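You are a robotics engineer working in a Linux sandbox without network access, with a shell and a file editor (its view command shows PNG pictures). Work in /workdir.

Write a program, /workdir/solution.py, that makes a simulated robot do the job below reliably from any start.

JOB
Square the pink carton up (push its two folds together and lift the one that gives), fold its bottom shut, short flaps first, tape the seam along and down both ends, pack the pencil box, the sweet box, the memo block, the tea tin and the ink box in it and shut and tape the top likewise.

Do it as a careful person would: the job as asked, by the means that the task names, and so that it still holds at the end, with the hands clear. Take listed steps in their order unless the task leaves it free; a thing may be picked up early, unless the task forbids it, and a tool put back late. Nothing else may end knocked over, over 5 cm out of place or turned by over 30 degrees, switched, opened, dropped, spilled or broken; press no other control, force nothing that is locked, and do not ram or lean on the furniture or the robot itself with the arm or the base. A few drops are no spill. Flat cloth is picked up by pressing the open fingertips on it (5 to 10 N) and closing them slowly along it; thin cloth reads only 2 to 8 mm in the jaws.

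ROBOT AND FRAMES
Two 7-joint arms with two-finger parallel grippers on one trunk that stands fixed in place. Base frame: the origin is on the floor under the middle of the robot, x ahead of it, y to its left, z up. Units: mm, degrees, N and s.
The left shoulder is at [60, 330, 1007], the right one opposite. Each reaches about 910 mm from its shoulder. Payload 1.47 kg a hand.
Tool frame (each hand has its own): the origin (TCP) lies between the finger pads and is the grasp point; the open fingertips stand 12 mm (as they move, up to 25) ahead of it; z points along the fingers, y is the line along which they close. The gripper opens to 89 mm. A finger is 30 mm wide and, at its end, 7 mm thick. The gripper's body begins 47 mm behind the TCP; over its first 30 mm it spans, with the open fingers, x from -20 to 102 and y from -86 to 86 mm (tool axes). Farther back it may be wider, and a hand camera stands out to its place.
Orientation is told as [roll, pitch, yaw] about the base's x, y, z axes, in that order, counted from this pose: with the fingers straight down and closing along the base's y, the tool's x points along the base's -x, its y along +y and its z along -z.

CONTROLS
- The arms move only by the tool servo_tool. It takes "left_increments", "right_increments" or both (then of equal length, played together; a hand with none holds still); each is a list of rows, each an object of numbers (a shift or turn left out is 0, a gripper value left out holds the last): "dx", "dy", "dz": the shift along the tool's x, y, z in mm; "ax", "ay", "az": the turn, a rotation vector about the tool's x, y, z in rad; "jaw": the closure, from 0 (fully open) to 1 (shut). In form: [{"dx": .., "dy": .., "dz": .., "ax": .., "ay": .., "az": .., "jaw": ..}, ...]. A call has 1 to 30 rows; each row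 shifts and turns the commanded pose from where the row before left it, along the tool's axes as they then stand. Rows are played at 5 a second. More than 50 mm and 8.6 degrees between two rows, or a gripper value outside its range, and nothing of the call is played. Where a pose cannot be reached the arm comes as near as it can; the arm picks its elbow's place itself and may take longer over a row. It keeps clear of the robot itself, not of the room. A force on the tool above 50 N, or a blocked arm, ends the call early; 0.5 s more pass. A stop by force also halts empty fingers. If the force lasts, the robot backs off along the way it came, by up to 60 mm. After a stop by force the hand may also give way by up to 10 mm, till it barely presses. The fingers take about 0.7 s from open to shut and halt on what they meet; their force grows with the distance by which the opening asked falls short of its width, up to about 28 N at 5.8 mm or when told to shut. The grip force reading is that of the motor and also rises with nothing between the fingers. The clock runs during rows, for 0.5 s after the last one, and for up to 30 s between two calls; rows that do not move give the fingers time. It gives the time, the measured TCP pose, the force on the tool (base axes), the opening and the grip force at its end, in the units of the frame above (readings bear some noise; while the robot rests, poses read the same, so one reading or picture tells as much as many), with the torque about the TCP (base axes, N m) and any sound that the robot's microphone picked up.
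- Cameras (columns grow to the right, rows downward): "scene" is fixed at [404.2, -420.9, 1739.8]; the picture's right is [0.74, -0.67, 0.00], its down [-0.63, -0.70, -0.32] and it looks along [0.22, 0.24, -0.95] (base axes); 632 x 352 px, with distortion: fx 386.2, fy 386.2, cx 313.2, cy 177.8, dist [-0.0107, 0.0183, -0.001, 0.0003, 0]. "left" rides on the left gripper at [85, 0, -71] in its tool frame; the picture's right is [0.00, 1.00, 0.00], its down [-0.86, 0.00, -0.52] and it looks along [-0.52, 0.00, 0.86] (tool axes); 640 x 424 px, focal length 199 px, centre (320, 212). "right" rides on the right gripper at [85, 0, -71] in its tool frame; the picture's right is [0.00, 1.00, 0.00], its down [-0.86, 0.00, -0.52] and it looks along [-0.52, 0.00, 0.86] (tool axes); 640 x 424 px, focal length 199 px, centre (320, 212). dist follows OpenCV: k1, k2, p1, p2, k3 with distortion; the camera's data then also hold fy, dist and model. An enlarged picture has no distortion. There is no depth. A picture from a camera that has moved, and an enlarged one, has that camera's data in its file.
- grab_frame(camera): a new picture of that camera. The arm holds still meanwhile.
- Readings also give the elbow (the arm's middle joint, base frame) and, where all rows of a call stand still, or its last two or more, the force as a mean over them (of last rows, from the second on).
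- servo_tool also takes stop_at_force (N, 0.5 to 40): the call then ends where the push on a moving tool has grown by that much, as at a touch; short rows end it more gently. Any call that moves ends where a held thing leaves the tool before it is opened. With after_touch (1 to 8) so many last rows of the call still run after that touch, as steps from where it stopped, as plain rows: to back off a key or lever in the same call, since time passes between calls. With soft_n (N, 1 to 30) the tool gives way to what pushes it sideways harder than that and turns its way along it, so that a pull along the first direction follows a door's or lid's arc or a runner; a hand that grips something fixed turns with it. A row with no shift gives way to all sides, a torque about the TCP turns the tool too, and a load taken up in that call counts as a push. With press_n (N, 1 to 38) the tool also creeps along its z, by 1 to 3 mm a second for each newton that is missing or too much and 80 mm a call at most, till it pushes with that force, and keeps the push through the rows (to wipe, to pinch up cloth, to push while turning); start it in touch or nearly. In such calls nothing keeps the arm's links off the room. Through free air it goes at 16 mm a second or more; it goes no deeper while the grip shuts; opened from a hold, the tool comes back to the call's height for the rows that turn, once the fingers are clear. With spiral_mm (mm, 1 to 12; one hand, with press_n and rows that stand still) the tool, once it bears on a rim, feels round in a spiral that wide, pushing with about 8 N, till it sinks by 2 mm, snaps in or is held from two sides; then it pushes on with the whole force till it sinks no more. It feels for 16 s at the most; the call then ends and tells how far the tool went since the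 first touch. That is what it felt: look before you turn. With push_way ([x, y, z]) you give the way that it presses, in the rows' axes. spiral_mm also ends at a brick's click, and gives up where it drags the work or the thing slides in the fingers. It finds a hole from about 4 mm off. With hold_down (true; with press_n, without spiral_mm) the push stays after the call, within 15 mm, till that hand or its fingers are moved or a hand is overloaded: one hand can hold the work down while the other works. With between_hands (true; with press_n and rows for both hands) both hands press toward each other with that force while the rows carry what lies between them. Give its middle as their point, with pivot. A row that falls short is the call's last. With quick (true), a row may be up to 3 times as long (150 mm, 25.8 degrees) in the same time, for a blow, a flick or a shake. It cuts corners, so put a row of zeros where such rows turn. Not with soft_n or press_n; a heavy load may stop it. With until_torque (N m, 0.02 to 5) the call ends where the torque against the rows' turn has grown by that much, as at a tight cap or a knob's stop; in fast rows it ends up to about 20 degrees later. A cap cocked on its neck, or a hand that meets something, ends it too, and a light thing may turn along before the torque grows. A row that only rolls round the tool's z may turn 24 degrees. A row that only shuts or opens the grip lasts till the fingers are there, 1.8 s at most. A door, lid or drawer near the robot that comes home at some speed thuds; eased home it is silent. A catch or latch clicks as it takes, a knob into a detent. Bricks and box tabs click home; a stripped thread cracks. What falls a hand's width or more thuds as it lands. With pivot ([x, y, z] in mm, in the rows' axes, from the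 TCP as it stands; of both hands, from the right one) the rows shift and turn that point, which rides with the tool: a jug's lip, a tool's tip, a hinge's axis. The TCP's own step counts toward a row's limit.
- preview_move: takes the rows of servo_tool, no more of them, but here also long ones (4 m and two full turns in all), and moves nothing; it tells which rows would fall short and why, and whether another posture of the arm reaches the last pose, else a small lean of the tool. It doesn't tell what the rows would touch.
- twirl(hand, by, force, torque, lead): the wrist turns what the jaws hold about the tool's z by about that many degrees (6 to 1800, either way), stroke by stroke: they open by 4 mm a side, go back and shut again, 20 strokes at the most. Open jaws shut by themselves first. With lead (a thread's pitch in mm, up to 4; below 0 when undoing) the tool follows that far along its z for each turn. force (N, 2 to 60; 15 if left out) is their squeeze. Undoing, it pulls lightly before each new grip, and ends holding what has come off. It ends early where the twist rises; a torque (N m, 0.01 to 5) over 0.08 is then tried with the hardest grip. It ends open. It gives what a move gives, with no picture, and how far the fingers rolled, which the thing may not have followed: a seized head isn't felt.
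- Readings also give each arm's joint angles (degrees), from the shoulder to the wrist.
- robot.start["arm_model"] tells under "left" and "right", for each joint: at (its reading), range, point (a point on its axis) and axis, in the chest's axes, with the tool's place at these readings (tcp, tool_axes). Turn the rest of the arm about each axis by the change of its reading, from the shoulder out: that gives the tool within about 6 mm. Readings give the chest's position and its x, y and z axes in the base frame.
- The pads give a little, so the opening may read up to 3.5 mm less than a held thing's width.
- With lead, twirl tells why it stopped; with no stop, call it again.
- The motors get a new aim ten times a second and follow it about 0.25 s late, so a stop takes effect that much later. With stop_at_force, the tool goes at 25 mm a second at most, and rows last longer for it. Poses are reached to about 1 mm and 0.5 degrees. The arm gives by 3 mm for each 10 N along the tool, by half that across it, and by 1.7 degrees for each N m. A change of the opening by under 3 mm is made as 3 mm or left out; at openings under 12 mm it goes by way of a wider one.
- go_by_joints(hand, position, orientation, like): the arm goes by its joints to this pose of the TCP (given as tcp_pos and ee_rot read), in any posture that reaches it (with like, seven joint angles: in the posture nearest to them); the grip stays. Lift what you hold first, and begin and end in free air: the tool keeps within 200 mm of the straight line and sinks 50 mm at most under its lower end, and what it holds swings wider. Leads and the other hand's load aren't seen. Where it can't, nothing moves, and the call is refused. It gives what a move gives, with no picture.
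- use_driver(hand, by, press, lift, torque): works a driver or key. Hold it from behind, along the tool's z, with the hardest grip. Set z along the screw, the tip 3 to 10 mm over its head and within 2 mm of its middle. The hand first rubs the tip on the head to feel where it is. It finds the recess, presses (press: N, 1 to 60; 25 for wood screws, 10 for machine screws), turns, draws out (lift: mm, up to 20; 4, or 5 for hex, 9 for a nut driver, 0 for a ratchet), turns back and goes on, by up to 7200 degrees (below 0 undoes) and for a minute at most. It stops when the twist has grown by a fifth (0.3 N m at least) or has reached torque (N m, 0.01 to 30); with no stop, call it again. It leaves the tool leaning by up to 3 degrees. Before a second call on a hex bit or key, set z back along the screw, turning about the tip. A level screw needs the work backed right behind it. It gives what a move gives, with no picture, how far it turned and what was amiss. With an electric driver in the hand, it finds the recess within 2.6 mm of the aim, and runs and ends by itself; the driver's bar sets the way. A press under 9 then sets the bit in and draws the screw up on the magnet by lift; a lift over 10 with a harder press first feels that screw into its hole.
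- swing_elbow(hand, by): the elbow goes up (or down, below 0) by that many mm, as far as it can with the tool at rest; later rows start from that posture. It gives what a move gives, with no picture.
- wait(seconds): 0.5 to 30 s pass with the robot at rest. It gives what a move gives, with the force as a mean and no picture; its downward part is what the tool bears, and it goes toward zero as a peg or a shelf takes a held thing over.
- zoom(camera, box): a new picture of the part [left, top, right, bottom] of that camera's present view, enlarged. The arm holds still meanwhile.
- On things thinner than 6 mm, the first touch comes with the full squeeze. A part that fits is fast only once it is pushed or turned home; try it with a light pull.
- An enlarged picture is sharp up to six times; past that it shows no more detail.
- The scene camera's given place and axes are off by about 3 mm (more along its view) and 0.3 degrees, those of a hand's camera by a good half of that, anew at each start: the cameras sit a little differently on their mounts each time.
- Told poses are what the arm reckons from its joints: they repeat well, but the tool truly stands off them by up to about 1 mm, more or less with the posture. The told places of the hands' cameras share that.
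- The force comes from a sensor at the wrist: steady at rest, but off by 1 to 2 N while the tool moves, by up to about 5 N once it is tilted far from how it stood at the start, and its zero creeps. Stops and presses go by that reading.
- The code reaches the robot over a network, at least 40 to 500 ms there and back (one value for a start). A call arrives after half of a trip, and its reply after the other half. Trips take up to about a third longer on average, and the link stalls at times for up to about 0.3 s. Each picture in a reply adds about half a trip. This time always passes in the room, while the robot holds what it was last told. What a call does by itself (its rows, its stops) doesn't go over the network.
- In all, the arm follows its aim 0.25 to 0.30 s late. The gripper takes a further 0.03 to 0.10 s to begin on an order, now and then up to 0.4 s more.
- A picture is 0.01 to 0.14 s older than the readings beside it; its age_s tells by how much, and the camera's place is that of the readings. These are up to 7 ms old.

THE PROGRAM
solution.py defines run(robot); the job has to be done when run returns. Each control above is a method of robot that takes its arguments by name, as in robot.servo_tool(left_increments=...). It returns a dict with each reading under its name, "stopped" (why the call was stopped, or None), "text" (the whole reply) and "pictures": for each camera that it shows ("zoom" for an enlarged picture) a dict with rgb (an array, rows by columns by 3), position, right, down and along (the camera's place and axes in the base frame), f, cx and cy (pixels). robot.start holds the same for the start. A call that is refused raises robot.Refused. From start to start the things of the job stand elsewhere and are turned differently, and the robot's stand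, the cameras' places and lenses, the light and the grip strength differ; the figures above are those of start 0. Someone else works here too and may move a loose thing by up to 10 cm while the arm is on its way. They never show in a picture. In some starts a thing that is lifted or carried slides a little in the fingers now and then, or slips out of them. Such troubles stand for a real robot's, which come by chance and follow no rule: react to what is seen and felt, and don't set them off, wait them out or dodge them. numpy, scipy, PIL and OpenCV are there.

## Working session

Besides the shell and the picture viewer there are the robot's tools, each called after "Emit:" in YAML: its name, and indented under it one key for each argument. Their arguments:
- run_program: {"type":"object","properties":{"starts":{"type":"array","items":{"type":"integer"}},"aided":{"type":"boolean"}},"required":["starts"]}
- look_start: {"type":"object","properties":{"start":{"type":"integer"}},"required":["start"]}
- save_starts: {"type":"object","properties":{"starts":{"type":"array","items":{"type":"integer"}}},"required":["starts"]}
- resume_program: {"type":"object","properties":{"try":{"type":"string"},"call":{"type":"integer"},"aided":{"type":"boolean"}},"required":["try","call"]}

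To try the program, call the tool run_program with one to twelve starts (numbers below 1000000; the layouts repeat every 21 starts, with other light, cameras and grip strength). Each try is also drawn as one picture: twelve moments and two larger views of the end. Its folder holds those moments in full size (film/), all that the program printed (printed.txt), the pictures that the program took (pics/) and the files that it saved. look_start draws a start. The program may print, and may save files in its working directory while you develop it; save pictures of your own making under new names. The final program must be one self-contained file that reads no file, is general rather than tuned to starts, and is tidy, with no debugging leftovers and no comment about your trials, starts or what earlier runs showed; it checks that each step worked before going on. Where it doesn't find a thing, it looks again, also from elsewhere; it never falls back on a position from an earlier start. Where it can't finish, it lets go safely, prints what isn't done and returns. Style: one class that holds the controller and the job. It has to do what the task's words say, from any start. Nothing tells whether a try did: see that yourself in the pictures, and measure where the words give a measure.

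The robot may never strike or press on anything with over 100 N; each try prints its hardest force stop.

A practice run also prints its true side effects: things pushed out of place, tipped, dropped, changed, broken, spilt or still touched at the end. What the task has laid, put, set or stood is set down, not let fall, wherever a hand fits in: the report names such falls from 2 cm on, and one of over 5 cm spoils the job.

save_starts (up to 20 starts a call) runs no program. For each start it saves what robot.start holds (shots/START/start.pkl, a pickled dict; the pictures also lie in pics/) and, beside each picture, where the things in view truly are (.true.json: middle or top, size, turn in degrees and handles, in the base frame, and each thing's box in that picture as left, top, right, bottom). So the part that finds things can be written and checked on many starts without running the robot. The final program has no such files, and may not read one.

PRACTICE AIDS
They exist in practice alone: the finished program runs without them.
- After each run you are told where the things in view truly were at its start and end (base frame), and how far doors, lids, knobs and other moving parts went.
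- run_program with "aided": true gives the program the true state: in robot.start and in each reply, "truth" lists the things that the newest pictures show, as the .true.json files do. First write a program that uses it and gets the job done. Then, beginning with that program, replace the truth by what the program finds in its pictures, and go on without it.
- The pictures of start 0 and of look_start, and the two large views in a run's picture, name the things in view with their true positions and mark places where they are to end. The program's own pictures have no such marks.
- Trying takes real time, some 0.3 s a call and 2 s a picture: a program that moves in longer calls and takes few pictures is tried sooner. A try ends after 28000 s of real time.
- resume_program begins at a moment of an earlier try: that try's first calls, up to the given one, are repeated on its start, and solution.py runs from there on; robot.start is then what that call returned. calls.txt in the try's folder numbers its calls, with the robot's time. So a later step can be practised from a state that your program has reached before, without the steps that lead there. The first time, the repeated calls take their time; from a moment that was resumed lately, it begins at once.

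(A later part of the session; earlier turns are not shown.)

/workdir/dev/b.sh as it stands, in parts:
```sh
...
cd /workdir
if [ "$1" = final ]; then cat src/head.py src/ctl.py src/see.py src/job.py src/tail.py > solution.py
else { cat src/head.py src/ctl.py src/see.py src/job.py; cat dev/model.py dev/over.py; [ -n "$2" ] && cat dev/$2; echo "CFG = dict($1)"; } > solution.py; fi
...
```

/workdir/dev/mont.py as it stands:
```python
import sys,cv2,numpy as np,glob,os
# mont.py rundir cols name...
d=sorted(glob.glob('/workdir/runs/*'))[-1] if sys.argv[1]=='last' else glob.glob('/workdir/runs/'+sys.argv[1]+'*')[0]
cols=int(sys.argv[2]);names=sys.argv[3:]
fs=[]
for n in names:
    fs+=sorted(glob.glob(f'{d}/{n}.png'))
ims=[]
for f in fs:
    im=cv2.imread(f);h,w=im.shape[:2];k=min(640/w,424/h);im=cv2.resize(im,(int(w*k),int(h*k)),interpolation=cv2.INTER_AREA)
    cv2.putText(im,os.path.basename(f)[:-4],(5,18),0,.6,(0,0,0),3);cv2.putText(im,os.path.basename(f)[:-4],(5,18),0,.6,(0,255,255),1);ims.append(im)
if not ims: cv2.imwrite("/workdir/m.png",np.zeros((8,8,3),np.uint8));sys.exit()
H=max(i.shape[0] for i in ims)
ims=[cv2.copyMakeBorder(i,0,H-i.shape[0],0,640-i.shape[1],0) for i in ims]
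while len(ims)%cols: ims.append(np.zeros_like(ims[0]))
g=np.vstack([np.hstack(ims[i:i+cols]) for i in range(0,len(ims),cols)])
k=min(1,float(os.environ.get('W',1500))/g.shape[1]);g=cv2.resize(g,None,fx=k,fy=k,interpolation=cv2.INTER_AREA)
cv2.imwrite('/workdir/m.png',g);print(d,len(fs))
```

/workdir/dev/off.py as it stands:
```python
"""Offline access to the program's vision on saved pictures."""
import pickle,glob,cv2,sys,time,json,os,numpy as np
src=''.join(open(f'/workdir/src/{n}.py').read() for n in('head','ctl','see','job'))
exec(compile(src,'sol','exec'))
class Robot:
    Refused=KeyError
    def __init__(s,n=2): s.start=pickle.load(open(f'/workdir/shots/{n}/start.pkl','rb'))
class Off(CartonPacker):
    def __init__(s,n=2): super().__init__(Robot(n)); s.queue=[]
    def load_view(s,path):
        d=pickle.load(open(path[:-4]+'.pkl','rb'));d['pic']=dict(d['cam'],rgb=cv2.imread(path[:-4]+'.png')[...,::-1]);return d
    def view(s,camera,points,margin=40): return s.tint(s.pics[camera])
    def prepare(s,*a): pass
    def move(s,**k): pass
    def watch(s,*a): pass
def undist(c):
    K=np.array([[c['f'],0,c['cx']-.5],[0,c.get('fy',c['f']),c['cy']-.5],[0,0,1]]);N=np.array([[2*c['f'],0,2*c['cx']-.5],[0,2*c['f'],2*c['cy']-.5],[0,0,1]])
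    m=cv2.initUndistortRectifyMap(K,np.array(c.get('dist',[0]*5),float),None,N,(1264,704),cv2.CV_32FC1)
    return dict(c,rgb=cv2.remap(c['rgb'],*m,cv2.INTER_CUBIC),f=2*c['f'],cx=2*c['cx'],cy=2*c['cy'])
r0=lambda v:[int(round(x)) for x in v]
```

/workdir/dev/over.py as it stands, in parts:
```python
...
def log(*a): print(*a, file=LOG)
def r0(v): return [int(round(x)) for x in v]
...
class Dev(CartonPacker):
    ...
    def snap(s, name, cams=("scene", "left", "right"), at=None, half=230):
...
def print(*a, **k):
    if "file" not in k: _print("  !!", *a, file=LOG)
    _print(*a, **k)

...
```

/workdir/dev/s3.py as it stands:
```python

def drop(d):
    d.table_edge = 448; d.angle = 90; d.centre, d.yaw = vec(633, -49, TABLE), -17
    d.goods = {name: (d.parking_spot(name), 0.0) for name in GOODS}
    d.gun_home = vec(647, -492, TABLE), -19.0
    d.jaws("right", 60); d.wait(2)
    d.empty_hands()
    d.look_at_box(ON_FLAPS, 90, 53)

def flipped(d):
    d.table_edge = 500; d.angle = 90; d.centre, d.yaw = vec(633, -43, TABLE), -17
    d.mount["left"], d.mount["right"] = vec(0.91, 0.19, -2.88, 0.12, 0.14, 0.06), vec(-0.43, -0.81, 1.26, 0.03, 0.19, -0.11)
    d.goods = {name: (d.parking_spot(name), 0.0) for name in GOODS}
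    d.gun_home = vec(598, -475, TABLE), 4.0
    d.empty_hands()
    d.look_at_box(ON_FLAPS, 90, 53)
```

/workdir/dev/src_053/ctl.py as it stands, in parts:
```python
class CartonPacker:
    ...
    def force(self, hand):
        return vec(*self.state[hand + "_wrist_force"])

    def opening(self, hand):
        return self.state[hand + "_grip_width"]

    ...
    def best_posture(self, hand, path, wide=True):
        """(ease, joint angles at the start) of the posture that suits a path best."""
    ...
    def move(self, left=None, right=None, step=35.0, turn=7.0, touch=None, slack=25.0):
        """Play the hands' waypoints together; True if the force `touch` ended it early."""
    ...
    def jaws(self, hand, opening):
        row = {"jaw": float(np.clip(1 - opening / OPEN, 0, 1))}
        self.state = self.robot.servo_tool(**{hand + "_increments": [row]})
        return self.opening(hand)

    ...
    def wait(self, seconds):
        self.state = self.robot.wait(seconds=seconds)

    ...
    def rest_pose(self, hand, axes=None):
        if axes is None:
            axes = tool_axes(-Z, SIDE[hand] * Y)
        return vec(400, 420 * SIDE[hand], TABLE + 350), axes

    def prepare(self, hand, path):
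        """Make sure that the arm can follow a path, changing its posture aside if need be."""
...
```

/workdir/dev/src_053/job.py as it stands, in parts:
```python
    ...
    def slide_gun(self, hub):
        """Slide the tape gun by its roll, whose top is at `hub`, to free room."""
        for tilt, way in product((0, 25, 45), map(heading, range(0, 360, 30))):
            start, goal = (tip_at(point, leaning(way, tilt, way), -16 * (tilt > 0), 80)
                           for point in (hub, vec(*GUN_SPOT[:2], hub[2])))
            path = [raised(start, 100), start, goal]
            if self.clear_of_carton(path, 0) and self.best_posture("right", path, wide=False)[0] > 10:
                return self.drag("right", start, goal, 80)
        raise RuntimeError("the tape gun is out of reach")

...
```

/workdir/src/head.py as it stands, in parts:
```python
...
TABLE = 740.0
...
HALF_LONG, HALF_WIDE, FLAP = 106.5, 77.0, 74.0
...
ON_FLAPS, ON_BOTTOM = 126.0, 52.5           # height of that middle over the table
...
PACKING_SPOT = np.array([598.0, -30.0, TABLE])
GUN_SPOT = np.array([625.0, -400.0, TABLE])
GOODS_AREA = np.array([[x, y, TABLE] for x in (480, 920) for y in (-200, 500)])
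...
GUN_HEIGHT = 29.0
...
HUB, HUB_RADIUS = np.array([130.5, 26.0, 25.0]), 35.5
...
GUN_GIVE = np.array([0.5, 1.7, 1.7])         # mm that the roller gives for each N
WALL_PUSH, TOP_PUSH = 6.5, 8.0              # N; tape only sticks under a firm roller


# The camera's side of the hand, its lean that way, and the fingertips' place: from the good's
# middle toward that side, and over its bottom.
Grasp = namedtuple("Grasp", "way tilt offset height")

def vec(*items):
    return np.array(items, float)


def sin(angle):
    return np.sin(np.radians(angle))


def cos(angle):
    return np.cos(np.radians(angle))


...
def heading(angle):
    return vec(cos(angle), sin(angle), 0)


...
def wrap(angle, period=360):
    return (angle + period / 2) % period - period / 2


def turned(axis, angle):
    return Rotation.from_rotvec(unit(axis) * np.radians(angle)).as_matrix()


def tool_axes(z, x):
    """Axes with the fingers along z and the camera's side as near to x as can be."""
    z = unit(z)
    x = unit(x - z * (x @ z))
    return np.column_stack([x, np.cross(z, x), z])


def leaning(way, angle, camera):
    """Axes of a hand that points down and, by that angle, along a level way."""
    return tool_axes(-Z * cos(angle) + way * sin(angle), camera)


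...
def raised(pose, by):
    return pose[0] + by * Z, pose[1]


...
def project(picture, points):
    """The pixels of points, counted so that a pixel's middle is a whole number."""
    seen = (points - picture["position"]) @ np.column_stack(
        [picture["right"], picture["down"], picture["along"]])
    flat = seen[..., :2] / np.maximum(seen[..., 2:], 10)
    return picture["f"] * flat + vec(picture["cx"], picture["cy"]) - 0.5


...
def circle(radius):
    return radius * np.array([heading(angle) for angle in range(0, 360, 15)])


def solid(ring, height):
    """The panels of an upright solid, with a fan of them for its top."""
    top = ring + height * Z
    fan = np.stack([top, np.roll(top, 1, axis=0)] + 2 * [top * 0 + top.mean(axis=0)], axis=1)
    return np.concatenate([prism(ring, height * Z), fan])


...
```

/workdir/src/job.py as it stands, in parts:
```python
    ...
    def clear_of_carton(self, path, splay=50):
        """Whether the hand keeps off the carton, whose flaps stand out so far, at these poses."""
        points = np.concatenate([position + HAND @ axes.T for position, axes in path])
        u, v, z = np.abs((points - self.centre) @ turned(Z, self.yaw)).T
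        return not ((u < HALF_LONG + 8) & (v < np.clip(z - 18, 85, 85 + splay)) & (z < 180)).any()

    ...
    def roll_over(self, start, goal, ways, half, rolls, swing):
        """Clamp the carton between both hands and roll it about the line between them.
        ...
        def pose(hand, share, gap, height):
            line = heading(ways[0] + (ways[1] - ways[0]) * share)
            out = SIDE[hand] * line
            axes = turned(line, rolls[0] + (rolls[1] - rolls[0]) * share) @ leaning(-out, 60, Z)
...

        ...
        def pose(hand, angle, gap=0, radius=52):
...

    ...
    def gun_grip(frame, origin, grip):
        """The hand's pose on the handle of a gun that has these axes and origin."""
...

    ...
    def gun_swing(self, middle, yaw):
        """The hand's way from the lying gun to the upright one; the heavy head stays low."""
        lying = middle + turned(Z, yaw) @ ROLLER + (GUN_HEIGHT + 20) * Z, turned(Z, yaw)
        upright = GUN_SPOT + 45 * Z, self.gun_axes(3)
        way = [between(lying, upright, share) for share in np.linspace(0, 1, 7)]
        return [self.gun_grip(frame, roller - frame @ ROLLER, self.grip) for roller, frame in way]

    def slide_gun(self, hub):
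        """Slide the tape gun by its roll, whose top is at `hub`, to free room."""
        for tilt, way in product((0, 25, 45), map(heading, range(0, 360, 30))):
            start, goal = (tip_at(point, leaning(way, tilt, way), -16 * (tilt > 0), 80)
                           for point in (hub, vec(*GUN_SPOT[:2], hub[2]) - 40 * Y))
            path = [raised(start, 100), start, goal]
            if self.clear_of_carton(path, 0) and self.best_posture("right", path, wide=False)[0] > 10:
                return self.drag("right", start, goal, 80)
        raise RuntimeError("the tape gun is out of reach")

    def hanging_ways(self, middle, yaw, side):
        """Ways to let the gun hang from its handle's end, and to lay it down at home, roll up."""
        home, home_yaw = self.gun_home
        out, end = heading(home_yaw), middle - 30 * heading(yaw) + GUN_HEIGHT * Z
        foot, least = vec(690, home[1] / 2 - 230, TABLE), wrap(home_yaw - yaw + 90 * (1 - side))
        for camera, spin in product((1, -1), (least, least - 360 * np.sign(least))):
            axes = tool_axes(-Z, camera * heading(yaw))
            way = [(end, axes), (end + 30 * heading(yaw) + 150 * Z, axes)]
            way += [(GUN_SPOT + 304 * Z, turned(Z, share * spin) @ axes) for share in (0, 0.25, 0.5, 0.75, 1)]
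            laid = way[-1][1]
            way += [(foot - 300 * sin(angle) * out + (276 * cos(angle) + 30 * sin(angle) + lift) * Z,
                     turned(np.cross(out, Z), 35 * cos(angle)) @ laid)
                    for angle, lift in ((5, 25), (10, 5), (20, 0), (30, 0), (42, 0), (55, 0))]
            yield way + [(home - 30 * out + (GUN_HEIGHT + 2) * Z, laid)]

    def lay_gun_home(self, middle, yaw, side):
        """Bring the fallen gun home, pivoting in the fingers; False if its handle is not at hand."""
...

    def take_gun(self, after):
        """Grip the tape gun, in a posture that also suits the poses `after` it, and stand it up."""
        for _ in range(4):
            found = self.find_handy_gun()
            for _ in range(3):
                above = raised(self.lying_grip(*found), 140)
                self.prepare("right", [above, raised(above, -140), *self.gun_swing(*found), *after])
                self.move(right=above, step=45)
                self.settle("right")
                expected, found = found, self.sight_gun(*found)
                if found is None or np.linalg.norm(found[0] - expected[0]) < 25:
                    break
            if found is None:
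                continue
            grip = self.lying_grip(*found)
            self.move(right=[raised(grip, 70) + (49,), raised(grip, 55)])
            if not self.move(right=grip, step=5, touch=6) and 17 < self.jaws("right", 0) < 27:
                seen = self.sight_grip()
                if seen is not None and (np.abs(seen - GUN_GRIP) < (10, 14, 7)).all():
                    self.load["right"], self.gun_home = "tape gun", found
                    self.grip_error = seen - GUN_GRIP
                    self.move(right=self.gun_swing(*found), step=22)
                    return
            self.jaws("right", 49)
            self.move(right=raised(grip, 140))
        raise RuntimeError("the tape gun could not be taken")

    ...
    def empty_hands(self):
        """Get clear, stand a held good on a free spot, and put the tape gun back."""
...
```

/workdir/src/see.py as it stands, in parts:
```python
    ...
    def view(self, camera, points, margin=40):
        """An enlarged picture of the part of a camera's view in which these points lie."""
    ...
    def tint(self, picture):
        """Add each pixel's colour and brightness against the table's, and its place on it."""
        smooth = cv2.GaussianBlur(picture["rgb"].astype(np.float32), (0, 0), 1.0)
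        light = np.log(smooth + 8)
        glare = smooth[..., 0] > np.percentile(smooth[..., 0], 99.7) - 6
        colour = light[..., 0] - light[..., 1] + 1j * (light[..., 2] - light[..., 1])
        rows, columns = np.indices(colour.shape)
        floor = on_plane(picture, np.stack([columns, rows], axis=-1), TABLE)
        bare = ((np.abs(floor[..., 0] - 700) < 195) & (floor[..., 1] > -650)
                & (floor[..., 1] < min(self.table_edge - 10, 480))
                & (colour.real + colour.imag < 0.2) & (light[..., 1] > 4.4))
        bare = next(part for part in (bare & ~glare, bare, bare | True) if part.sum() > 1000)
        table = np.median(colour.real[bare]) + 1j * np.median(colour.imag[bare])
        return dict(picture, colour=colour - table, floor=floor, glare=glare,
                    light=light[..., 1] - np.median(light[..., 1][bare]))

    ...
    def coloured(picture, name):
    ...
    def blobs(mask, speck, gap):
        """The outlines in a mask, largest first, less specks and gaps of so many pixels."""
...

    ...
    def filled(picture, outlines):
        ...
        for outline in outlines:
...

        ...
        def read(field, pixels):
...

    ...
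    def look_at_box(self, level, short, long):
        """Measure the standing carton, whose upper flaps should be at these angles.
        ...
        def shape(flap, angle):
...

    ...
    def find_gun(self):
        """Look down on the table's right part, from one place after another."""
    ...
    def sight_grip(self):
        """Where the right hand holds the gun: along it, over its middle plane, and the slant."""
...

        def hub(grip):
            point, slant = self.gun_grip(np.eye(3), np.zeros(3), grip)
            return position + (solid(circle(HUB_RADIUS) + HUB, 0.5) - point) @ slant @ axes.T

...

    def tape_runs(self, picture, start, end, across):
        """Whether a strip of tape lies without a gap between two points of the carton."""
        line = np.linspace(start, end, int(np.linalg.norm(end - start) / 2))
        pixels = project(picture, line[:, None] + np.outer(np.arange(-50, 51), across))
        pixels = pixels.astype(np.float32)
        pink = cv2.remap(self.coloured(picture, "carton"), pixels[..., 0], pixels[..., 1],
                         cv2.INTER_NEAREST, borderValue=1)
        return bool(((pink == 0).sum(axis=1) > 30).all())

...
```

```bash
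cd /workdir; python3 - <<'E'
def sub(path, old, new):
    s=open(path).read(); assert s.count(old)==1,(path,old[:60],s.count(old)); open(path,'w').write(s.replace(old,new))
def cut(path, start, end, new):
    s=open(path).read(); i=s.index(start); j=s.index(end,i); open(path,'w').write(s[:i]+new+s[j:])
cut('src/see.py','        def hub(grip):','    def tape_runs(','''        def hub(values):
            point, slant = self.gun_grip(np.eye(3), values[3] * Y, values[:3])
            return position + (solid(circle(HUB_RADIUS) + HUB, 0.5) - point) @ slant @ axes.T

        expected = vec(*self.grip + self.grip_error, 0)
        picture = self.view("right", hub(expected), 70)
        outlines = self.blobs(self.coloured(picture, "tape gun"), 3, 5)[:1]
        for droop in (0, 20, -15):
            values, agree = self.fit([(picture, self.filled(picture, outlines), 3.0)], hub,
                                     expected + droop * vec(0, 0.8, 1, 0), 20)
            if agree > 0.7 and abs(values[3]) < 8:
                return values[:3]
        return None

''')
E
cat > dev/t_grip.py <<'E'
exec(open('/workdir/dev/off.py').read())
from multiprocessing import Pool
def one(f):
    o=Off(); d=o.load_view(f); o.table_edge=d['edge']; o.pics={'right':d['pic']}; o.pose=lambda h:d['poses'][h]
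    fit=o.fit; q=[]
    def spy(*a):
        r=fit(*a); q.append((round(r[1],2),round(r[0][3],1))); return r
    o.fit=spy
    got=o.sight_grip(); return f[5:-17],None if got is None else np.round(got,1),q
fs=sorted(glob.glob('runs/054*/v*sight_grip*.png'))+sorted(glob.glob('runs/053_start26/v*sight_grip*.png'))+sorted(glob.glob('runs/0[45][359]_*/v*sight_grip*.png'))
with Pool(2) as p:
    R=p.map(one,fs)
for i,r in enumerate(R):
    if i<7 or r[1] is None or r[2][-1][0]<.9 or abs(r[2][-1][1])>2.5: print(*r)
print(len(R))
E
python3 dev/t_grip.py
cat >> dev/s3.py <<'E'

def flip2(d):
    flipped(d)
    d.roll_over(d.centre + ON_FLAPS * Z, vec(590, -10, TABLE + ON_FLAPS), (d.yaw + 90, 64), HALF_WIDE + 1.5, (-40, -40), ON_FLAPS + 24)
    d.centre, d.yaw = vec(590, -10, TABLE), -26
    m, y, s = d.find_gun()
    d.gun_home = vec(610, -470, TABLE), -30.0
    d.lay_gun_home(m, y, -1)
    d.gun_home = vec(640, -600, TABLE), 4.0
    d.empty_hands()
    d.look_at_box(ON_FLAPS, 90, 53)
E
dev/b.sh '**{"from":7}, to=7, call=242, setup=flip2' s3.py
```

```text
054_start44/v008 [42.4  0.8 41.8] [(np.float64(1.0), np.float64(-0.9))]
054_start44/v009 [42.9 -0.4 44.7] [(np.float64(1.0), np.float64(-2.1))]
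054_start44/v010 [43.4 -0.6 44.9] [(np.float64(1.0), np.float64(-1.6))]
054_start44/v011 None [(np.float64(0.0), np.float64(0.0)), (np.float64(0.0), np.float64(0.0)), (np.float64(0.0), np.float64(-0.0))]
053_start26/v047 [41.3  3.7 42.7] [(np.float64(1.0), np.float64(0.5))]
053_start26/v048 [32.1 21.  64.1] [(np.float64(0.25), np.float64(1.8)), (np.float64(1.0), np.float64(0.9))]
053_start26/v050 [32.4 20.5 64.2] [(np.float64(0.06), np.float64(4.9)), (np.float64(1.0), np.float64(0.4))]
158
```

Emit:
resume_program:
  try: "053_start44"
  call: 242
  aided: true

```text
start 44: the program ran to its end; ended at 661 s after 68 calls; force stops 0; side effects: parcel gun on the floor; picture: runs/055_start44/film.png
truly, at the start (base frame, mm): pink carton middle [630.0, -36.0, 742.0], turned -84.0 degrees; pencil box middle [842.0, 185.0, 751.0], turned 14.0 degrees; pink carton inside top [586.0, -41.0, 818.0], turned -84.0 degrees; sweet box middle [531.0, 186.0, 753.0], turned 8.0 degrees; memo block middle [824.0, 79.0, 755.0], turned -78.0 degrees; tea tin middle [704.0, 294.0, 759.0], turned -9.0 degrees; ink box middle [801.0, 277.0, 760.0], turned -114.0 degrees; pink carton back bottom flap middle [558.0, -195.0, 751.0], turned to 0.0 degrees (shut 90.0, open 0.0); pink carton back wall middle [647.0, -185.0, 751.0], turned to 178.0 degrees (shut 90.0, open 0.0); pink carton front bottom flap middle [542.0, -46.0, 742.0], turned to 0.0 degrees (shut 90.0, open 0.0); pink carton left bottom flap middle [543.0, -16.0, 748.0], turned to 0.0 degrees (shut 90.0, open 0.0); pink carton left wall middle [627.0, -6.0, 748.0], turned to 2.0 degrees (shut 90.0, open 0.0); pink carton back top flap middle [735.0, -176.0, 751.0], turned to 0.0 degrees (shut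 90.0, open 0.0); pink carton front top flap middle [719.0, -27.0, 742.0], turned to 0.0 degrees (shut 90.0, open 0.0); pink carton left top flap middle [711.0, 3.0, 748.0], turned to 0.0 degrees (shut 90.0, open 0.0); blue tape gun middle [689.0, -463.0, 769.0], turned 5.0 degrees
truly, at the end (base frame, mm): pink carton middle [555.0, -78.0, 866.0], turned -26.0 degrees; pencil box middle [730.0, 454.0, 751.0], turned 0.0 degrees; pink carton inside top [588.0, -9.0, 911.0], turned -26.0 degrees; sweet box middle [551.0, 457.0, 753.0], turned 0.0 degrees; memo block middle [627.0, 455.0, 755.0], turned -90.0 degrees; tea tin middle [718.0, 370.0, 759.0], turned -82.0 degrees; ink box middle [560.0, 370.0, 760.0], turned -90.0 degrees; pink carton front bottom flap middle [568.0, -50.0, 940.0], turned to 53.2 degrees (shut 90.0, open 0.0); pink carton right bottom flap middle [652.0, -39.0, 908.0], turned to 97.5 degrees (shut 90.0, open 0.0); pink carton back bottom flap middle [611.0, 32.0, 940.0], turned to 53.2 degrees (shut 90.0, open 0.0); pink carton left bottom flap middle [528.0, 20.0, 914.0], turned to 88.4 degrees (shut 90.0, open 0.0); pink carton right wall middle [686.0, -56.0, 866.0], turned to 88.6 degrees (shut 90.0, open 0.0); pink carton left wall middle [494.0, 38.0, 866.0], turned to 88.6 degrees (shut 90.0, open 0.0); pink carton back wall middle [625.0, 59.0, 866.0], turned to 91.4 degrees (shut 90.0, open 0.0); pink carton front top flap middle [555.0, -77.0, 778.0], turned to 0.6 degrees (shut 90.0, open 0.0); pink carton left top flap middle [494.0, 38.0, 782.0], turned to -0.0 degrees (shut 90.0, open 0.0)
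truly, parts that move: pink carton back bottom flap turns from 90 (shut) to 0 (open) degrees: 0 at the start, 0 to 90.3 on the way, 53.2 at the end; pink carton back wall turns from 90 (shut) to 0 (open) degrees: 178 at the start, 87.9 to 178 on the way, 91.4 at the end; pink carton front bottom flap turns from 90 (shut) to 0 (open) degrees: 0 at the start, 0 to 90.3 on the way, 53.2 at the end; pink carton left bottom flap turns from 90 (shut) to 0 (open) degrees: 0 at the start, 0 to 90 on the way, 88.4 at the end; pink carton left wall turns from 90 (shut) to 0 (open) degrees: 2 at the start, 2 to 92.1 on the way, 88.6 at the end; pink carton back top flap turns from 90 (shut) to 0 (open) degrees: 0 at the start, 0 to 0.7 on the way, 0.6 at the end; pink carton front top flap turns from 90 (shut) to 0 (open) degrees: 0 at the start, 0 to 0.6 on the way, 0.6 at the end; pink carton left top flap turns from 90 (shut) to 0 (open) degrees: 0 at the start, 0 to 0 on the way, -0 at the end
CRASHED RuntimeError('the tape gun was not found')
```

```bash
cd /workdir; grep -E "lay_gun|find_gun_|slide|drag|heard" runs/055_start44/log.txt | cut -c1-150 | head -30; ls runs/055_start44/film | head -20; python3 dev/mont.py 054_start44 2 v011_sight_grip_r; cp m.png m2.png
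```

```text
  > v001_find_gun_r ([573, -490], 2, 1) e[1, 3]0.2
  > v006_find_gun_r ([573, -490], 2, 1) e[1, 3]0.0
277 t591 lay_gun_home:1497 R L[1, 1, -1] R[0, 0, 0] w53/55
278 t593 lay_gun_home:1498 R L[1, 1, 0] R[0, 1, -1] w53/55
279 t594 lay_gun_home:1498 R L[1, 1, 0] R[-1, 0, 1] w53/22
280 t601 lay_gun_home:1499 R L[0, 1, -1] R[0, 0, -4] w53/22
281 t608 lay_gun_home:1499 R L[1, 1, -1] R[1, 0, -5] w53/22
282 t615 lay_gun_home:1499 R L[1, 1, -1] R[-6, 2, 2] w53/22
283 t616 lay_gun_home:1499 R L[1, 1, -1] R[-2, 2, 4] w53/22
284 t619 lay_gun_home:1500 R L[1, 1, -1] R[0, 1, 1] w53/55
285 t620 lay_gun_home:1501 R L[1, 1, -1] R[0, 0, -1] w53/55 | heard: thud, thud, thud
  > v007_find_gun_r None None
  > v008_find_gun_s None None
  > v009_find_gun_r None None
  > v010_find_gun_s None None
  > v011_find_gun_r None None
  > v012_find_gun_s None None
  > v013_find_gun_r None None
  > v014_find_gun_s None None
  > v015_find_gun_r None None
  > v016_find_gun_s None None
00_509s.png
01_512s.png
02_512s.png
03_541s.png
04_541s.png
05_573s.png
06_573s.png
07_608s.png
08_608s.png
09_642s.png
10_642s.png
11_661s.png
/workdir/runs/054_start44 1
```

View /workdir/runs/055_start44/film.png

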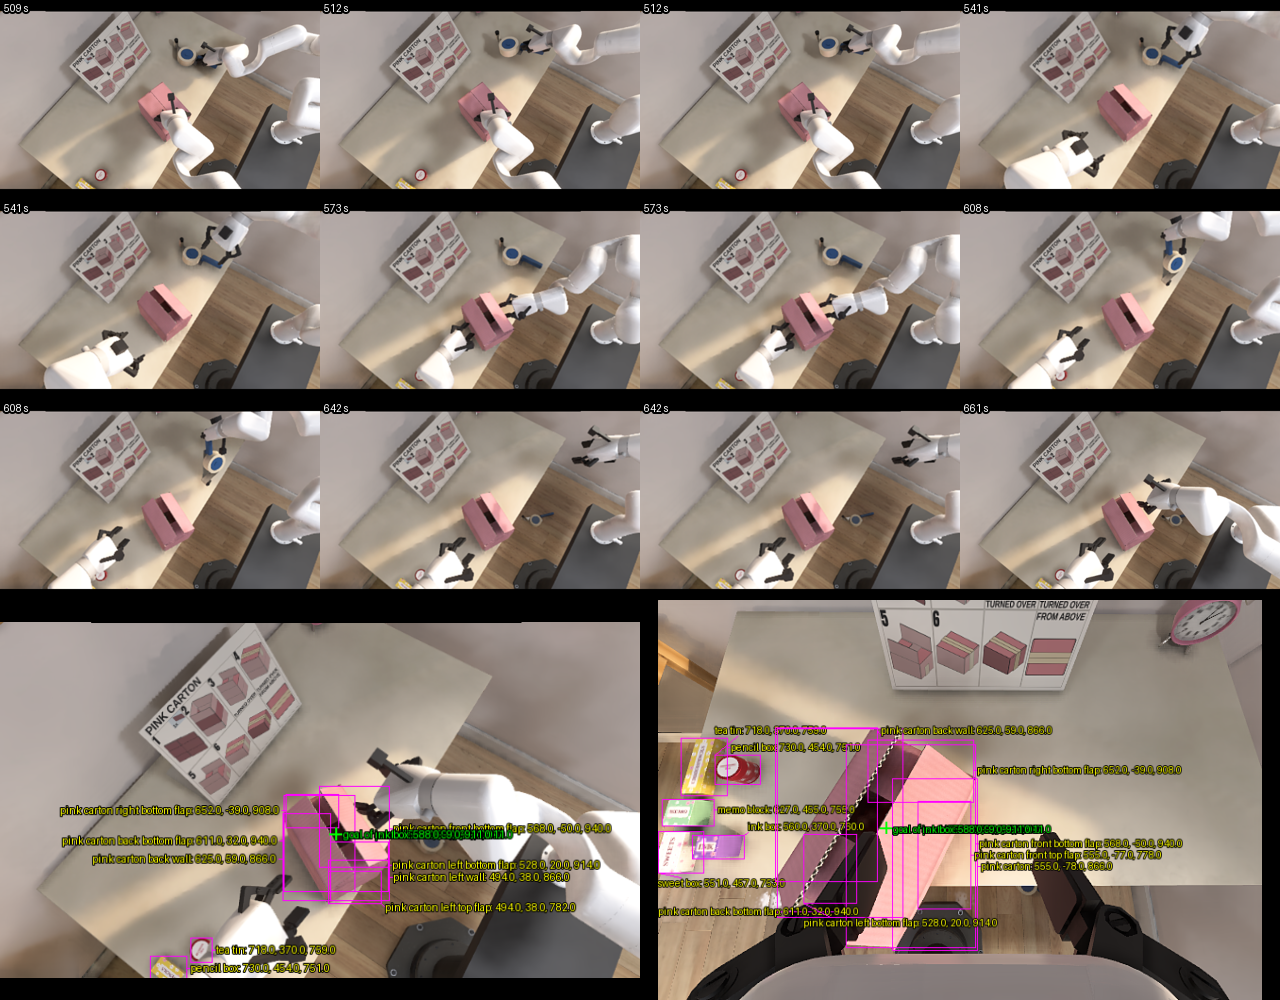

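```bash
cd /workdir; grep -E "^ *(28[0-3])" runs/055_start44/calls.txt | cut -c1-200; grep -E "^(279|28[0-3]) " runs/055_start44/joints.txt; python3 -c "
import cv2
a=cv2.imread('runs/055_start44/film/07_608s.png');b=cv2.imread('runs/055_start44/film/08_608s.png');print(a.shape)
import numpy as np
h,w=a.shape[:2]
c=cv2.imread('m2.png')
k=lambda i:cv2.resize(i[:int(h*.6),int(w*.45):int(w*.9)],(570,424))
cv2.imwrite('m.png',np.hstack([k(b),c[:424,:640]]))"
```

```text
280 601.2 s servo_tool
281 608.0 s servo_tool
282 614.7 s servo_tool
283 616.2 s servo_tool
279 lay_gun_home:1498 [-46, 71, 81, 73, -2, 72, -129] [-62, 35, 46, 117, -37, 43, 5] [687, 185, 1019] [543, -492, 769]
280 lay_gun_home:1499 [-46, 71, 81, 73, -2, 72, -129] [-52, 31, 63, 80, -28, 86, -29] [687, 185, 1019] [624, -400, 1043]
281 lay_gun_home:1499 [-46, 71, 81, 73, -2, 72, -129] [-85, 35, 92, 112, -69, 54, -114] [687, 185, 1019] [645, -440, 1021]
282 lay_gun_home:1499 [-46, 71, 81, 73, -2, 71, -129] [-76, 49, 74, 118, -61, 59, -121] [687, 185, 1019] [556, -426, 810]
283 lay_gun_home:1499 [-46, 71, 81, 73, -2, 71, -129] [-68, 57, 67, 106, -59, 62, -128] [687, 185, 1019] [585, -455, 773]
(400, 640, 3)
```

View /workdir/m.png

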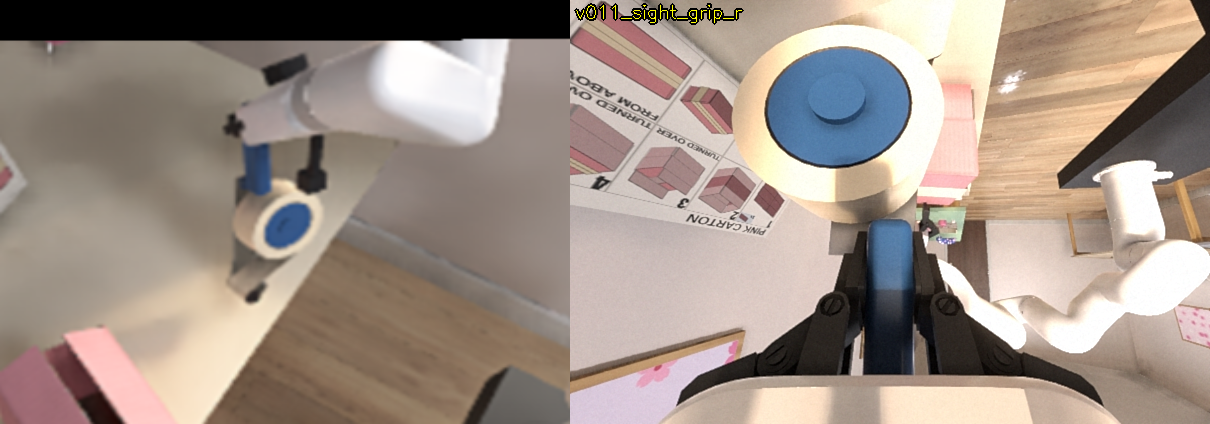

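```bash
cd /workdir; cat > dev/t_x.py <<'E'
exec(open('/workdir/dev/off.py').read())
o=Off(44); cam=o.robot.start['pictures']['scene']; print(cam['position'],cam['rgb'].shape)
im=cv2.imread('runs/055_start44/film/08_608s.png'); im=cv2.resize(im,None,fx=3,fy=3,interpolation=cv2.INTER_CUBIC)
top=np.flatnonzero(im.sum(axis=(1,2))>im.shape[1]*100)[0]/3; print(top)
tcp=vec(645,-440,1021); out=heading(-30); k=640/cam['rgb'].shape[1]
for a in range(-60,31,15):
    x=-Z*cos(a)+out*sin(a); z=-(out*cos(a)+Z*sin(a)); v=np.cross(z,x)
    for p,c in ((tcp+x*160.5+v*26+z*25,(0,255,255)),(tcp+x*264-35*v+z*25,(0,0,255))):
        q=(project(cam,p)*k+(0,top))*3; cv2.circle(im,tuple(map(int,q)),3,c,-1); cv2.putText(im,str(a),tuple(map(int,q)),0,.4,c,1)
q=(project(cam,tcp)*k+(0,top))*3; cv2.circle(im,tuple(map(int,q)),4,(0,255,0),-1)
d=o.load_view('runs/054_start44/v011_sight_grip_r.png'); o.table_edge=500; p=o.tint(d['pic'])
m=o.coloured(p,'tape gun'); print([cv2.contourArea(c) for c in o.blobs(m,3,5)[:4]], p['colour'][110,230], p['colour'][300,320])
cv2.imwrite('m.png',np.hstack([im[150:574,1000:1640],cv2.cvtColor(m*255,cv2.COLOR_GRAY2BGR)[:424]]))
E
python3 dev/t_x.py
```

```text
[ 478.8  231.6 1773.9] (352, 632, 3)
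22.0
[] (-0.13044834+0.045772076j) (0.20730734-0.14089108j)
```

View /workdir/m.png

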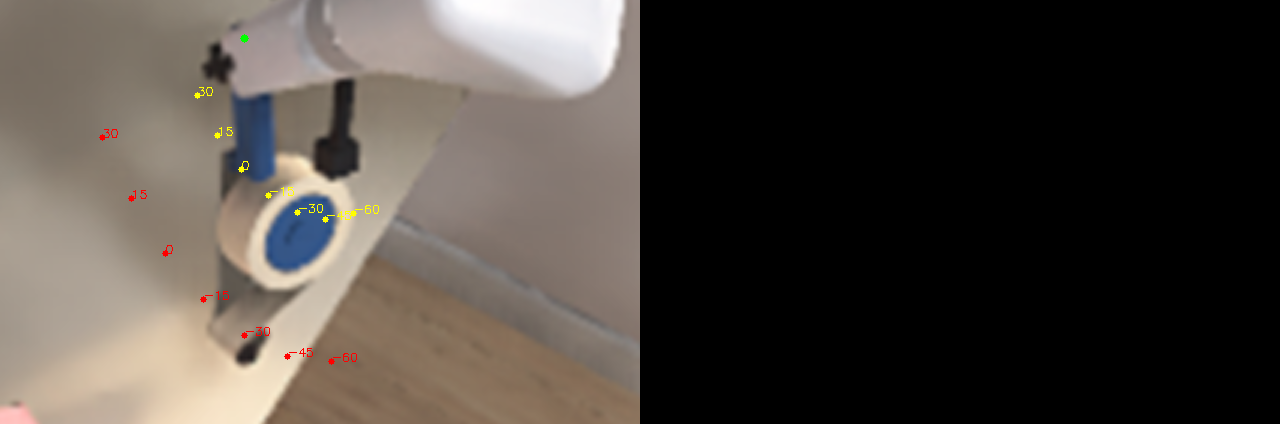

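```bash
cd /workdir; python3 - <<'E'
def sub(path, old, new):
    s=open(path).read(); assert s.count(old)==1,(path,old[:60],s.count(old)); open(path,'w').write(s.replace(old,new))
sub('src/see.py','''                & (colour.real + colour.imag < 0.2) & (light[..., 1] > 4.4))''','''                & (colour.imag < 0.25 - np.abs(colour.real + 0.05)) & (light[..., 1] > 4.4))''')
E
git diff --stat 2>/dev/null; python3 - <<'E'
s=open('/workdir/src/see.py').read()
s=s.replace("& (colour.imag < 0.25 - np.abs(colour.real + 0.05)) & (light[..., 1] > 4.4))","& (colour.real + colour.imag < 0.2) & (colour.imag - colour.real < 0.35)\n                & (light[..., 1] > 4.4))")
open('/workdir/src/see.py','w').write(s)
E
python3 dev/t_grip.py | head -5
cat >> dev/s3.py <<'E'

def pivot(d):
    flipped(d)
    for x, z in ((-30, 0), (-46, 0), (-46, 12)):
        m, y, s = d.find_gun(); way = heading(y)
        end = m + x * way + (GUN_HEIGHT + z) * Z; axes = tool_axes(-Z, way)
        d.prepare("right", [(end + 100 * Z, axes), (end, axes), (end + 300 * Z + 60 * way, axes)])
        d.move(right=[(end + 100 * Z, axes, 55), (end + 35 * Z, axes)]); d.move(right=(end, axes), step=5); d.jaws("right", 0)
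        for h, f in ((60, 7), (150, 40), (230, 110), (300, 110)):
            d.move(right=(end + h * Z + f * way * 0.5, axes), step=12); d.wait(1)
            d.robot.grab_frame(camera="scene"); t = d.truth["blue tape gun"]
            log("   x", x, z, "h", h, np.round(d.state["right_torque"], 2), np.round(d.force("right"), 1), "tilt", t["tilt"], r0(t["handles"][0] - d.pose("right")[0]), d.opening("right"))
        d.snap("hang", at=end + 200 * Z)
        d.move(right=[(end + 150 * Z + 20 * way, axes), (end + 2 * Z, axes)], step=10); d.jaws("right", 55); d.move(right=(end + 100 * Z, axes))
E
dev/b.sh '**{"from":70}, to=7, call=242, setup=pivot' s3.py
```

```text
054_start44/v008 [42.4  0.8 41.8] [(np.float64(1.0), np.float64(-0.9))]
054_start44/v009 [42.9 -0.4 44.7] [(np.float64(1.0), np.float64(-2.1))]
054_start44/v010 [43.5 -0.8 45. ] [(np.float64(1.0), np.float64(-1.5))]
054_start44/v011 [42.2 -0.4 45.6] [(np.float64(1.0), np.float64(-1.6))]
053_start26/v047 [41.3  3.7 42.7] [(np.float64(1.0), np.float64(0.5))]
```

Emit:
resume_program:
  try: "053_start44"
  call: 242
  aided: true

```text
start 44: the program ran to its end; ended at 675 s after 102 calls; force stops 0; side effects: none; picture: runs/056_start44/film.png
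truly, at the start (base frame, mm): pink carton middle [630.0, -36.0, 742.0], turned -84.0 degrees; pencil box middle [842.0, 185.0, 751.0], turned 14.0 degrees; pink carton inside top [586.0, -41.0, 818.0], turned -84.0 degrees; sweet box middle [531.0, 186.0, 753.0], turned 8.0 degrees; memo block middle [824.0, 79.0, 755.0], turned -78.0 degrees; tea tin middle [704.0, 294.0, 759.0], turned -9.0 degrees; ink box middle [801.0, 277.0, 760.0], turned -114.0 degrees; pink carton back bottom flap middle [558.0, -195.0, 751.0], turned to 0.0 degrees (shut 90.0, open 0.0); pink carton back wall middle [647.0, -185.0, 751.0], turned to 178.0 degrees (shut 90.0, open 0.0); pink carton front bottom flap middle [542.0, -46.0, 742.0], turned to 0.0 degrees (shut 90.0, open 0.0); pink carton left bottom flap middle [543.0, -16.0, 748.0], turned to 0.0 degrees (shut 90.0, open 0.0); pink carton left wall middle [627.0, -6.0, 748.0], turned to 2.0 degrees (shut 90.0, open 0.0); pink carton back top flap middle [735.0, -176.0, 751.0], turned to 0.0 degrees (shut 90.0, open 0.0); pink carton front top flap middle [719.0, -27.0, 742.0], turned to 0.0 degrees (shut 90.0, open 0.0); pink carton left top flap middle [711.0, 3.0, 748.0], turned to 0.0 degrees (shut 90.0, open 0.0); blue tape gun middle [689.0, -463.0, 769.0], turned 5.0 degrees
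truly, at the end (base frame, mm): pink carton middle [605.0, -112.0, 866.0], turned -16.0 degrees; pink carton inside top [626.0, -38.0, 911.0], turned -16.0 degrees; sweet box middle [551.0, 457.0, 753.0], turned 0.0 degrees; ink box middle [560.0, 370.0, 760.0], turned -90.0 degrees; pink carton back bottom flap middle [643.0, 5.0, 940.0], turned to 53.2 degrees (shut 90.0, open 0.0); pink carton front bottom flap middle [614.0, -83.0, 940.0], turned to 53.3 degrees (shut 90.0, open 0.0); pink carton back wall middle [651.0, 34.0, 866.0], turned to 91.7 degrees (shut 90.0, open 0.0); pink carton left bottom flap middle [562.0, -21.0, 914.0], turned to 88.5 degrees (shut 90.0, open 0.0); pink carton right bottom flap middle [695.0, -57.0, 908.0], turned to 97.6 degrees (shut 90.0, open 0.0); pink carton left wall middle [526.0, -10.0, 866.0], turned to 88.3 degrees (shut 90.0, open 0.0); pink carton right wall middle [731.0, -68.0, 866.0], turned to 88.3 degrees (shut 90.0, open 0.0); pink carton front top flap middle [605.0, -112.0, 778.0], turned to 0.6 degrees (shut 90.0, open 0.0); pink carton back top flap middle [651.0, 34.0, 778.0], turned to 0.6 degrees (shut 90.0, open 0.0); pink carton left top flap middle [526.0, -10.0, 782.0], turned to -0.0 degrees (shut 90.0, open 0.0); blue tape gun middle [684.0, -458.0, 769.0], turned 2.0 degrees; pink carton right top flap middle [731.0, -68.0, 782.0], turned to 0.0 degrees (shut 90.0, open 0.0)
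truly, parts that move: pink carton back bottom flap turns from 90 (shut) to 0 (open) degrees: 0 at the start, 0 to 90.3 on the way, 53.2 at the end; pink carton back wall turns from 90 (shut) to 0 (open) degrees: 178 at the start, 87.9 to 178 on the way, 91.7 at the end; pink carton front bottom flap turns from 90 (shut) to 0 (open) degrees: 0 at the start, 0 to 90.3 on the way, 53.3 at the end; pink carton left bottom flap turns from 90 (shut) to 0 (open) degrees: 0 at the start, 0 to 90 on the way, 88.5 at the end; pink carton left wall turns from 90 (shut) to 0 (open) degrees: 2 at the start, 2 to 92.1 on the way, 88.3 at the end; pink carton back top flap turns from 90 (shut) to 0 (open) degrees: 0 at the start, 0 to 0.7 on the way, 0.6 at the end; pink carton front top flap turns from 90 (shut) to 0 (open) degrees: 0 at the start, 0 to 0.6 on the way, 0.6 at the end; pink carton left top flap turns from 90 (shut) to 0 (open) degrees: 0 at the start, 0 to 0 on the way, -0 at the end
```

```bash
cd /workdir; grep -E "^   x" runs/056_start44/log.txt; W=1400 python3 dev/mont.py 056 3 '*hang_z' '*hang_r'
```

```text
   x -30 0 h 60 [-0.26  0.22 -0.04] [-0.1  0.3 -3.3] tilt 13 [32, 1, -6] 22.0
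   x -30 0 h 150 [-0.18  0.58 -0.01] [-0.2  0.2 -5. ] tilt 16 [33, 0, -7] 22.0
   x -30 0 h 230 [-0.2   0.58  0.  ] [-0.1  0.3 -5.1] tilt 18 [33, 1, -8] 22.0
   x -30 0 h 300 [-0.21  0.56 -0.01] [-0.3  0.4 -4.8] tilt 21 [33, 1, -10] 22.0
   x -46 0 h 60 [-0.21  0.43  0.  ] [-0.2  0.4 -4. ] tilt 12 [46, 2, -8] 21.6
   x -46 0 h 150 [-0.21  0.55 -0.01] [-0.3  0.4 -4.8] tilt 33 [46, 2, -22] 22.0
   x -46 0 h 230 [-0.18  0.48  0.  ] [-0.5  0.2 -4.9] tilt 60 [44, 2, -34] 22.0
   x -46 0 h 300 [-0.19  0.36 -0.01] [-0.3  0.2 -5. ] tilt 61 [42, 2, -38] 22.0
   x -46 12 h 60 [-0.25  0.41  0.  ] [-0.1  0.6 -4.2] tilt 12 [45, 2, -19] 22.0
   x -46 12 h 150 [-0.3   0.17 -0.05] [-0.5  0.3 -3.4] tilt 33 [43, 1, -34] 22.0
   x -46 12 h 230 [-0.23  0.38 -0.01] [-0.2  0.6 -5.1] tilt 57 [34, 2, -49] 22.0
   x -46 12 h 300 [-0.18  0.32 -0.01] [-0.3  0.3 -5. ] tilt 62 [32, 1, -51] 22.0
/workdir/runs/056_start44 6
```

View /workdir/m.png

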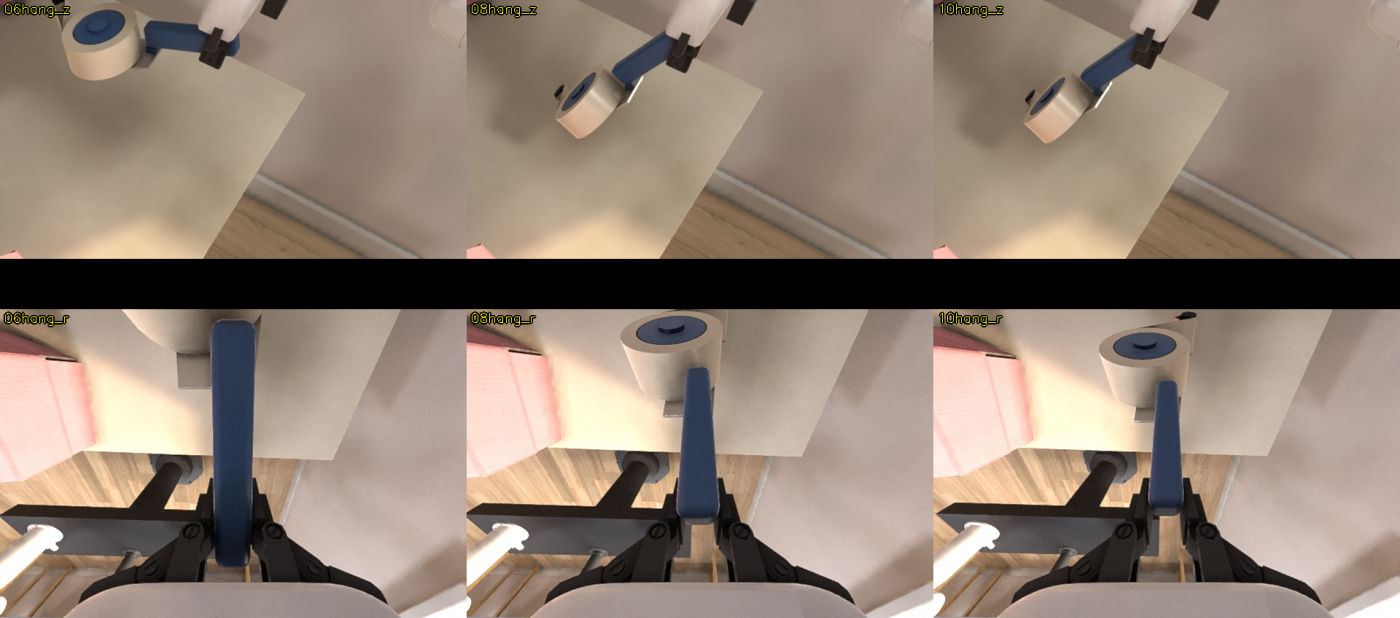

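```bash
cd /workdir; python3 - <<'E'
def sub(path, old, new):
    s=open(path).read(); assert s.count(old)==1,(path,old[:60],s.count(old)); open(path,'w').write(s.replace(old,new))
def cut(path, start, end, new):
    s=open(path).read(); i=s.index(start); j=s.index(end,i); open(path,'w').write(s[:i]+new+s[j:])
cut('src/job.py','    def hanging_ways(','    def take_gun(','''    def lead_gun(self, path):
        """Grip the lying gun's handle at the first pose, lead it through the others and let go."""
        self.prepare("right", [raised(path[0], 100), *path])
        self.move(right=[raised(path[0], 100) + (55,), raised(path[0], 40)], step=45)
        if not self.move(right=path[0], step=5, touch=6) and 15 < self.jaws("right", 0) < 30:
            self.move(right=path[1:], step=14, turn=6)
        self.jaws("right", 55)
        self.move(right=raised(self.aim["right"], 100))

    def drag_gun(self, middle, yaw, side, goal, goal_yaw):
        """Slide the lying gun to a goal by its handle, and turn it in free room on the way."""
        yaws = yaw + wrap(goal_yaw - yaw) * np.linspace(0, 1, 7)
        places = [(middle, yaw), *[(GUN_SPOT - 120 * heading(yaw), yaw) for yaw in yaws], (goal, goal_yaw)]
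        for camera in (1, -1):
            path = [(place + 15 * heading(angle) + GUN_HEIGHT * Z, tool_axes(-Z, camera * heading(angle)))
                    for place, angle in places]
            if self.clear_of_carton(path[:1], 0) and self.best_posture("right", path, wide=False)[0] > 0:
                return self.lead_gun(path)
        self.slide_gun(middle + turned(Z, yaw) @ (HUB * (1, side, 1)) + GUN_HEIGHT * Z)

    def turn_gun_over(self, middle, yaw):
        """Turn the gun end over end: it rises with the hand, and pivots in the fingers going down."""
        way = heading(yaw)
        self.lead_gun([(middle + ahead * way + height * Z, leaning(way, lean, way))
                       for ahead, height, lean in SOMERSAULT])

    def find_handy_gun(self):
        """Find the tape gun; if it has fallen, first bring it back to where it was taken from."""
        def lies_at(goal, goal_yaw):
            return np.linalg.norm(middle - goal) < 45 and abs(wrap(yaw - goal_yaw)) < 20

        crosswise = GUN_SPOT - 130 * Y, 90
        for _ in range(7):
            middle, yaw, side = self.find_gun()
            goal = (self.gun_home or (middle, yaw)) if side > 0 else crosswise
            if not lies_at(*goal):
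                self.drag_gun(middle, yaw, side, *goal)
            elif side < 0:
                self.turn_gun_over(middle, yaw)
            else:
                self.gun_home = None
                return middle, yaw
        raise RuntimeError("the tape gun does not lie handy")

''')
sub('src/job.py','vec(*GUN_SPOT[:2], hub[2]) - 40 * Y))','vec(*GUN_SPOT[:2], hub[2])))')
sub('src/job.py','upright = GUN_SPOT + 45 * Z, self','upright = GUN_SPOT + vec(0, 40, 45), self')
sub('src/head.py','GUN_SPOT = np.array([625.0, -400.0, TABLE])','GUN_SPOT = np.array([625.0, -440.0, TABLE])')
sub('src/head.py','''TOP_PUSH = 6.5, 8.0              # N; tape only sticks under a firm roller
''','''TOP_PUSH = 6.5, 8.0              # N; tape only sticks under a firm roller

# The hand's way when it turns the gun over: from the handle's middle, height, and lean.
SOMERSAULT = ((-30, 31, 55), (0, 170, 25), (30, 268, -5), (30, 295, -35), (30, 290, -62), (40, 268, -62),
              (93, 243, -62), (130, 215, -60), (165, 175, -48), (192, 122, -35), (205, 31, -15))
''')
E
cat > dev/t_x.py <<'E'
exec(open('/workdir/dev/off.py').read())
o=Off(44)
for dx in (-30,0,30):
  for yaw in (75,90,105):
    m=GUN_SPOT-130*Y+dx*X; way=heading(yaw)
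    p=[(m + a * way + h * Z, leaning(way, l, way)) for a,h,l in SOMERSAULT]
    print(dx,yaw,round(o.best_posture('right',[o.rest_pose('right',p[0][1]),raised(p[0],100)]+p)[0]),end='; ')
print()
o.centre,o.yaw=vec(634,-44,TABLE),-18
o.lead_gun=lambda p: print('lead',end=' '); o.slide_gun=lambda h: print('slide',end=' ')
for g in ((GUN_SPOT-130*Y,90),(vec(640,-600,TABLE),4)):
  for m in ((560,-560),(600,-330),(720,-300),(760,-560)):
    for yaw in range(-180,180,45): o.drag_gun(vec(*m,TABLE),yaw,1,*g)
    print(m)
E
python3 dev/t_x.py
python3 - <<'E'
s=open('/workdir/dev/s3.py').read()
s=s.replace('''    d.gun_home = vec(610, -470, TABLE), -30.0
    d.lay_gun_home(m, y, -1)
''','''    d.drag_gun(m, y, s, GUN_SPOT - 130 * Y, 90); m, y, s = d.find_gun()
    d.turn_gun_over(m, y)
''')
open('/workdir/dev/s3.py','w').write(s)
E
```

```text
-30 75 60; -30 90 -102; -30 105 -109; 0 75 60; 0 90 -107; 0 105 -123; 30 75 56; 30 90 -103; 30 105 -116; 
lead lead lead lead lead lead lead lead (560, -560)
lead lead lead lead lead lead lead lead (600, -330)
lead lead lead lead lead lead lead lead (720, -300)
lead slide slide slide slide slide slide lead (760, -560)
lead lead lead lead lead lead lead lead (560, -560)
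lead lead lead lead lead lead lead lead (600, -330)
lead lead lead lead lead lead lead lead (720, -300)
lead slide slide slide slide slide slide lead (760, -560)
```

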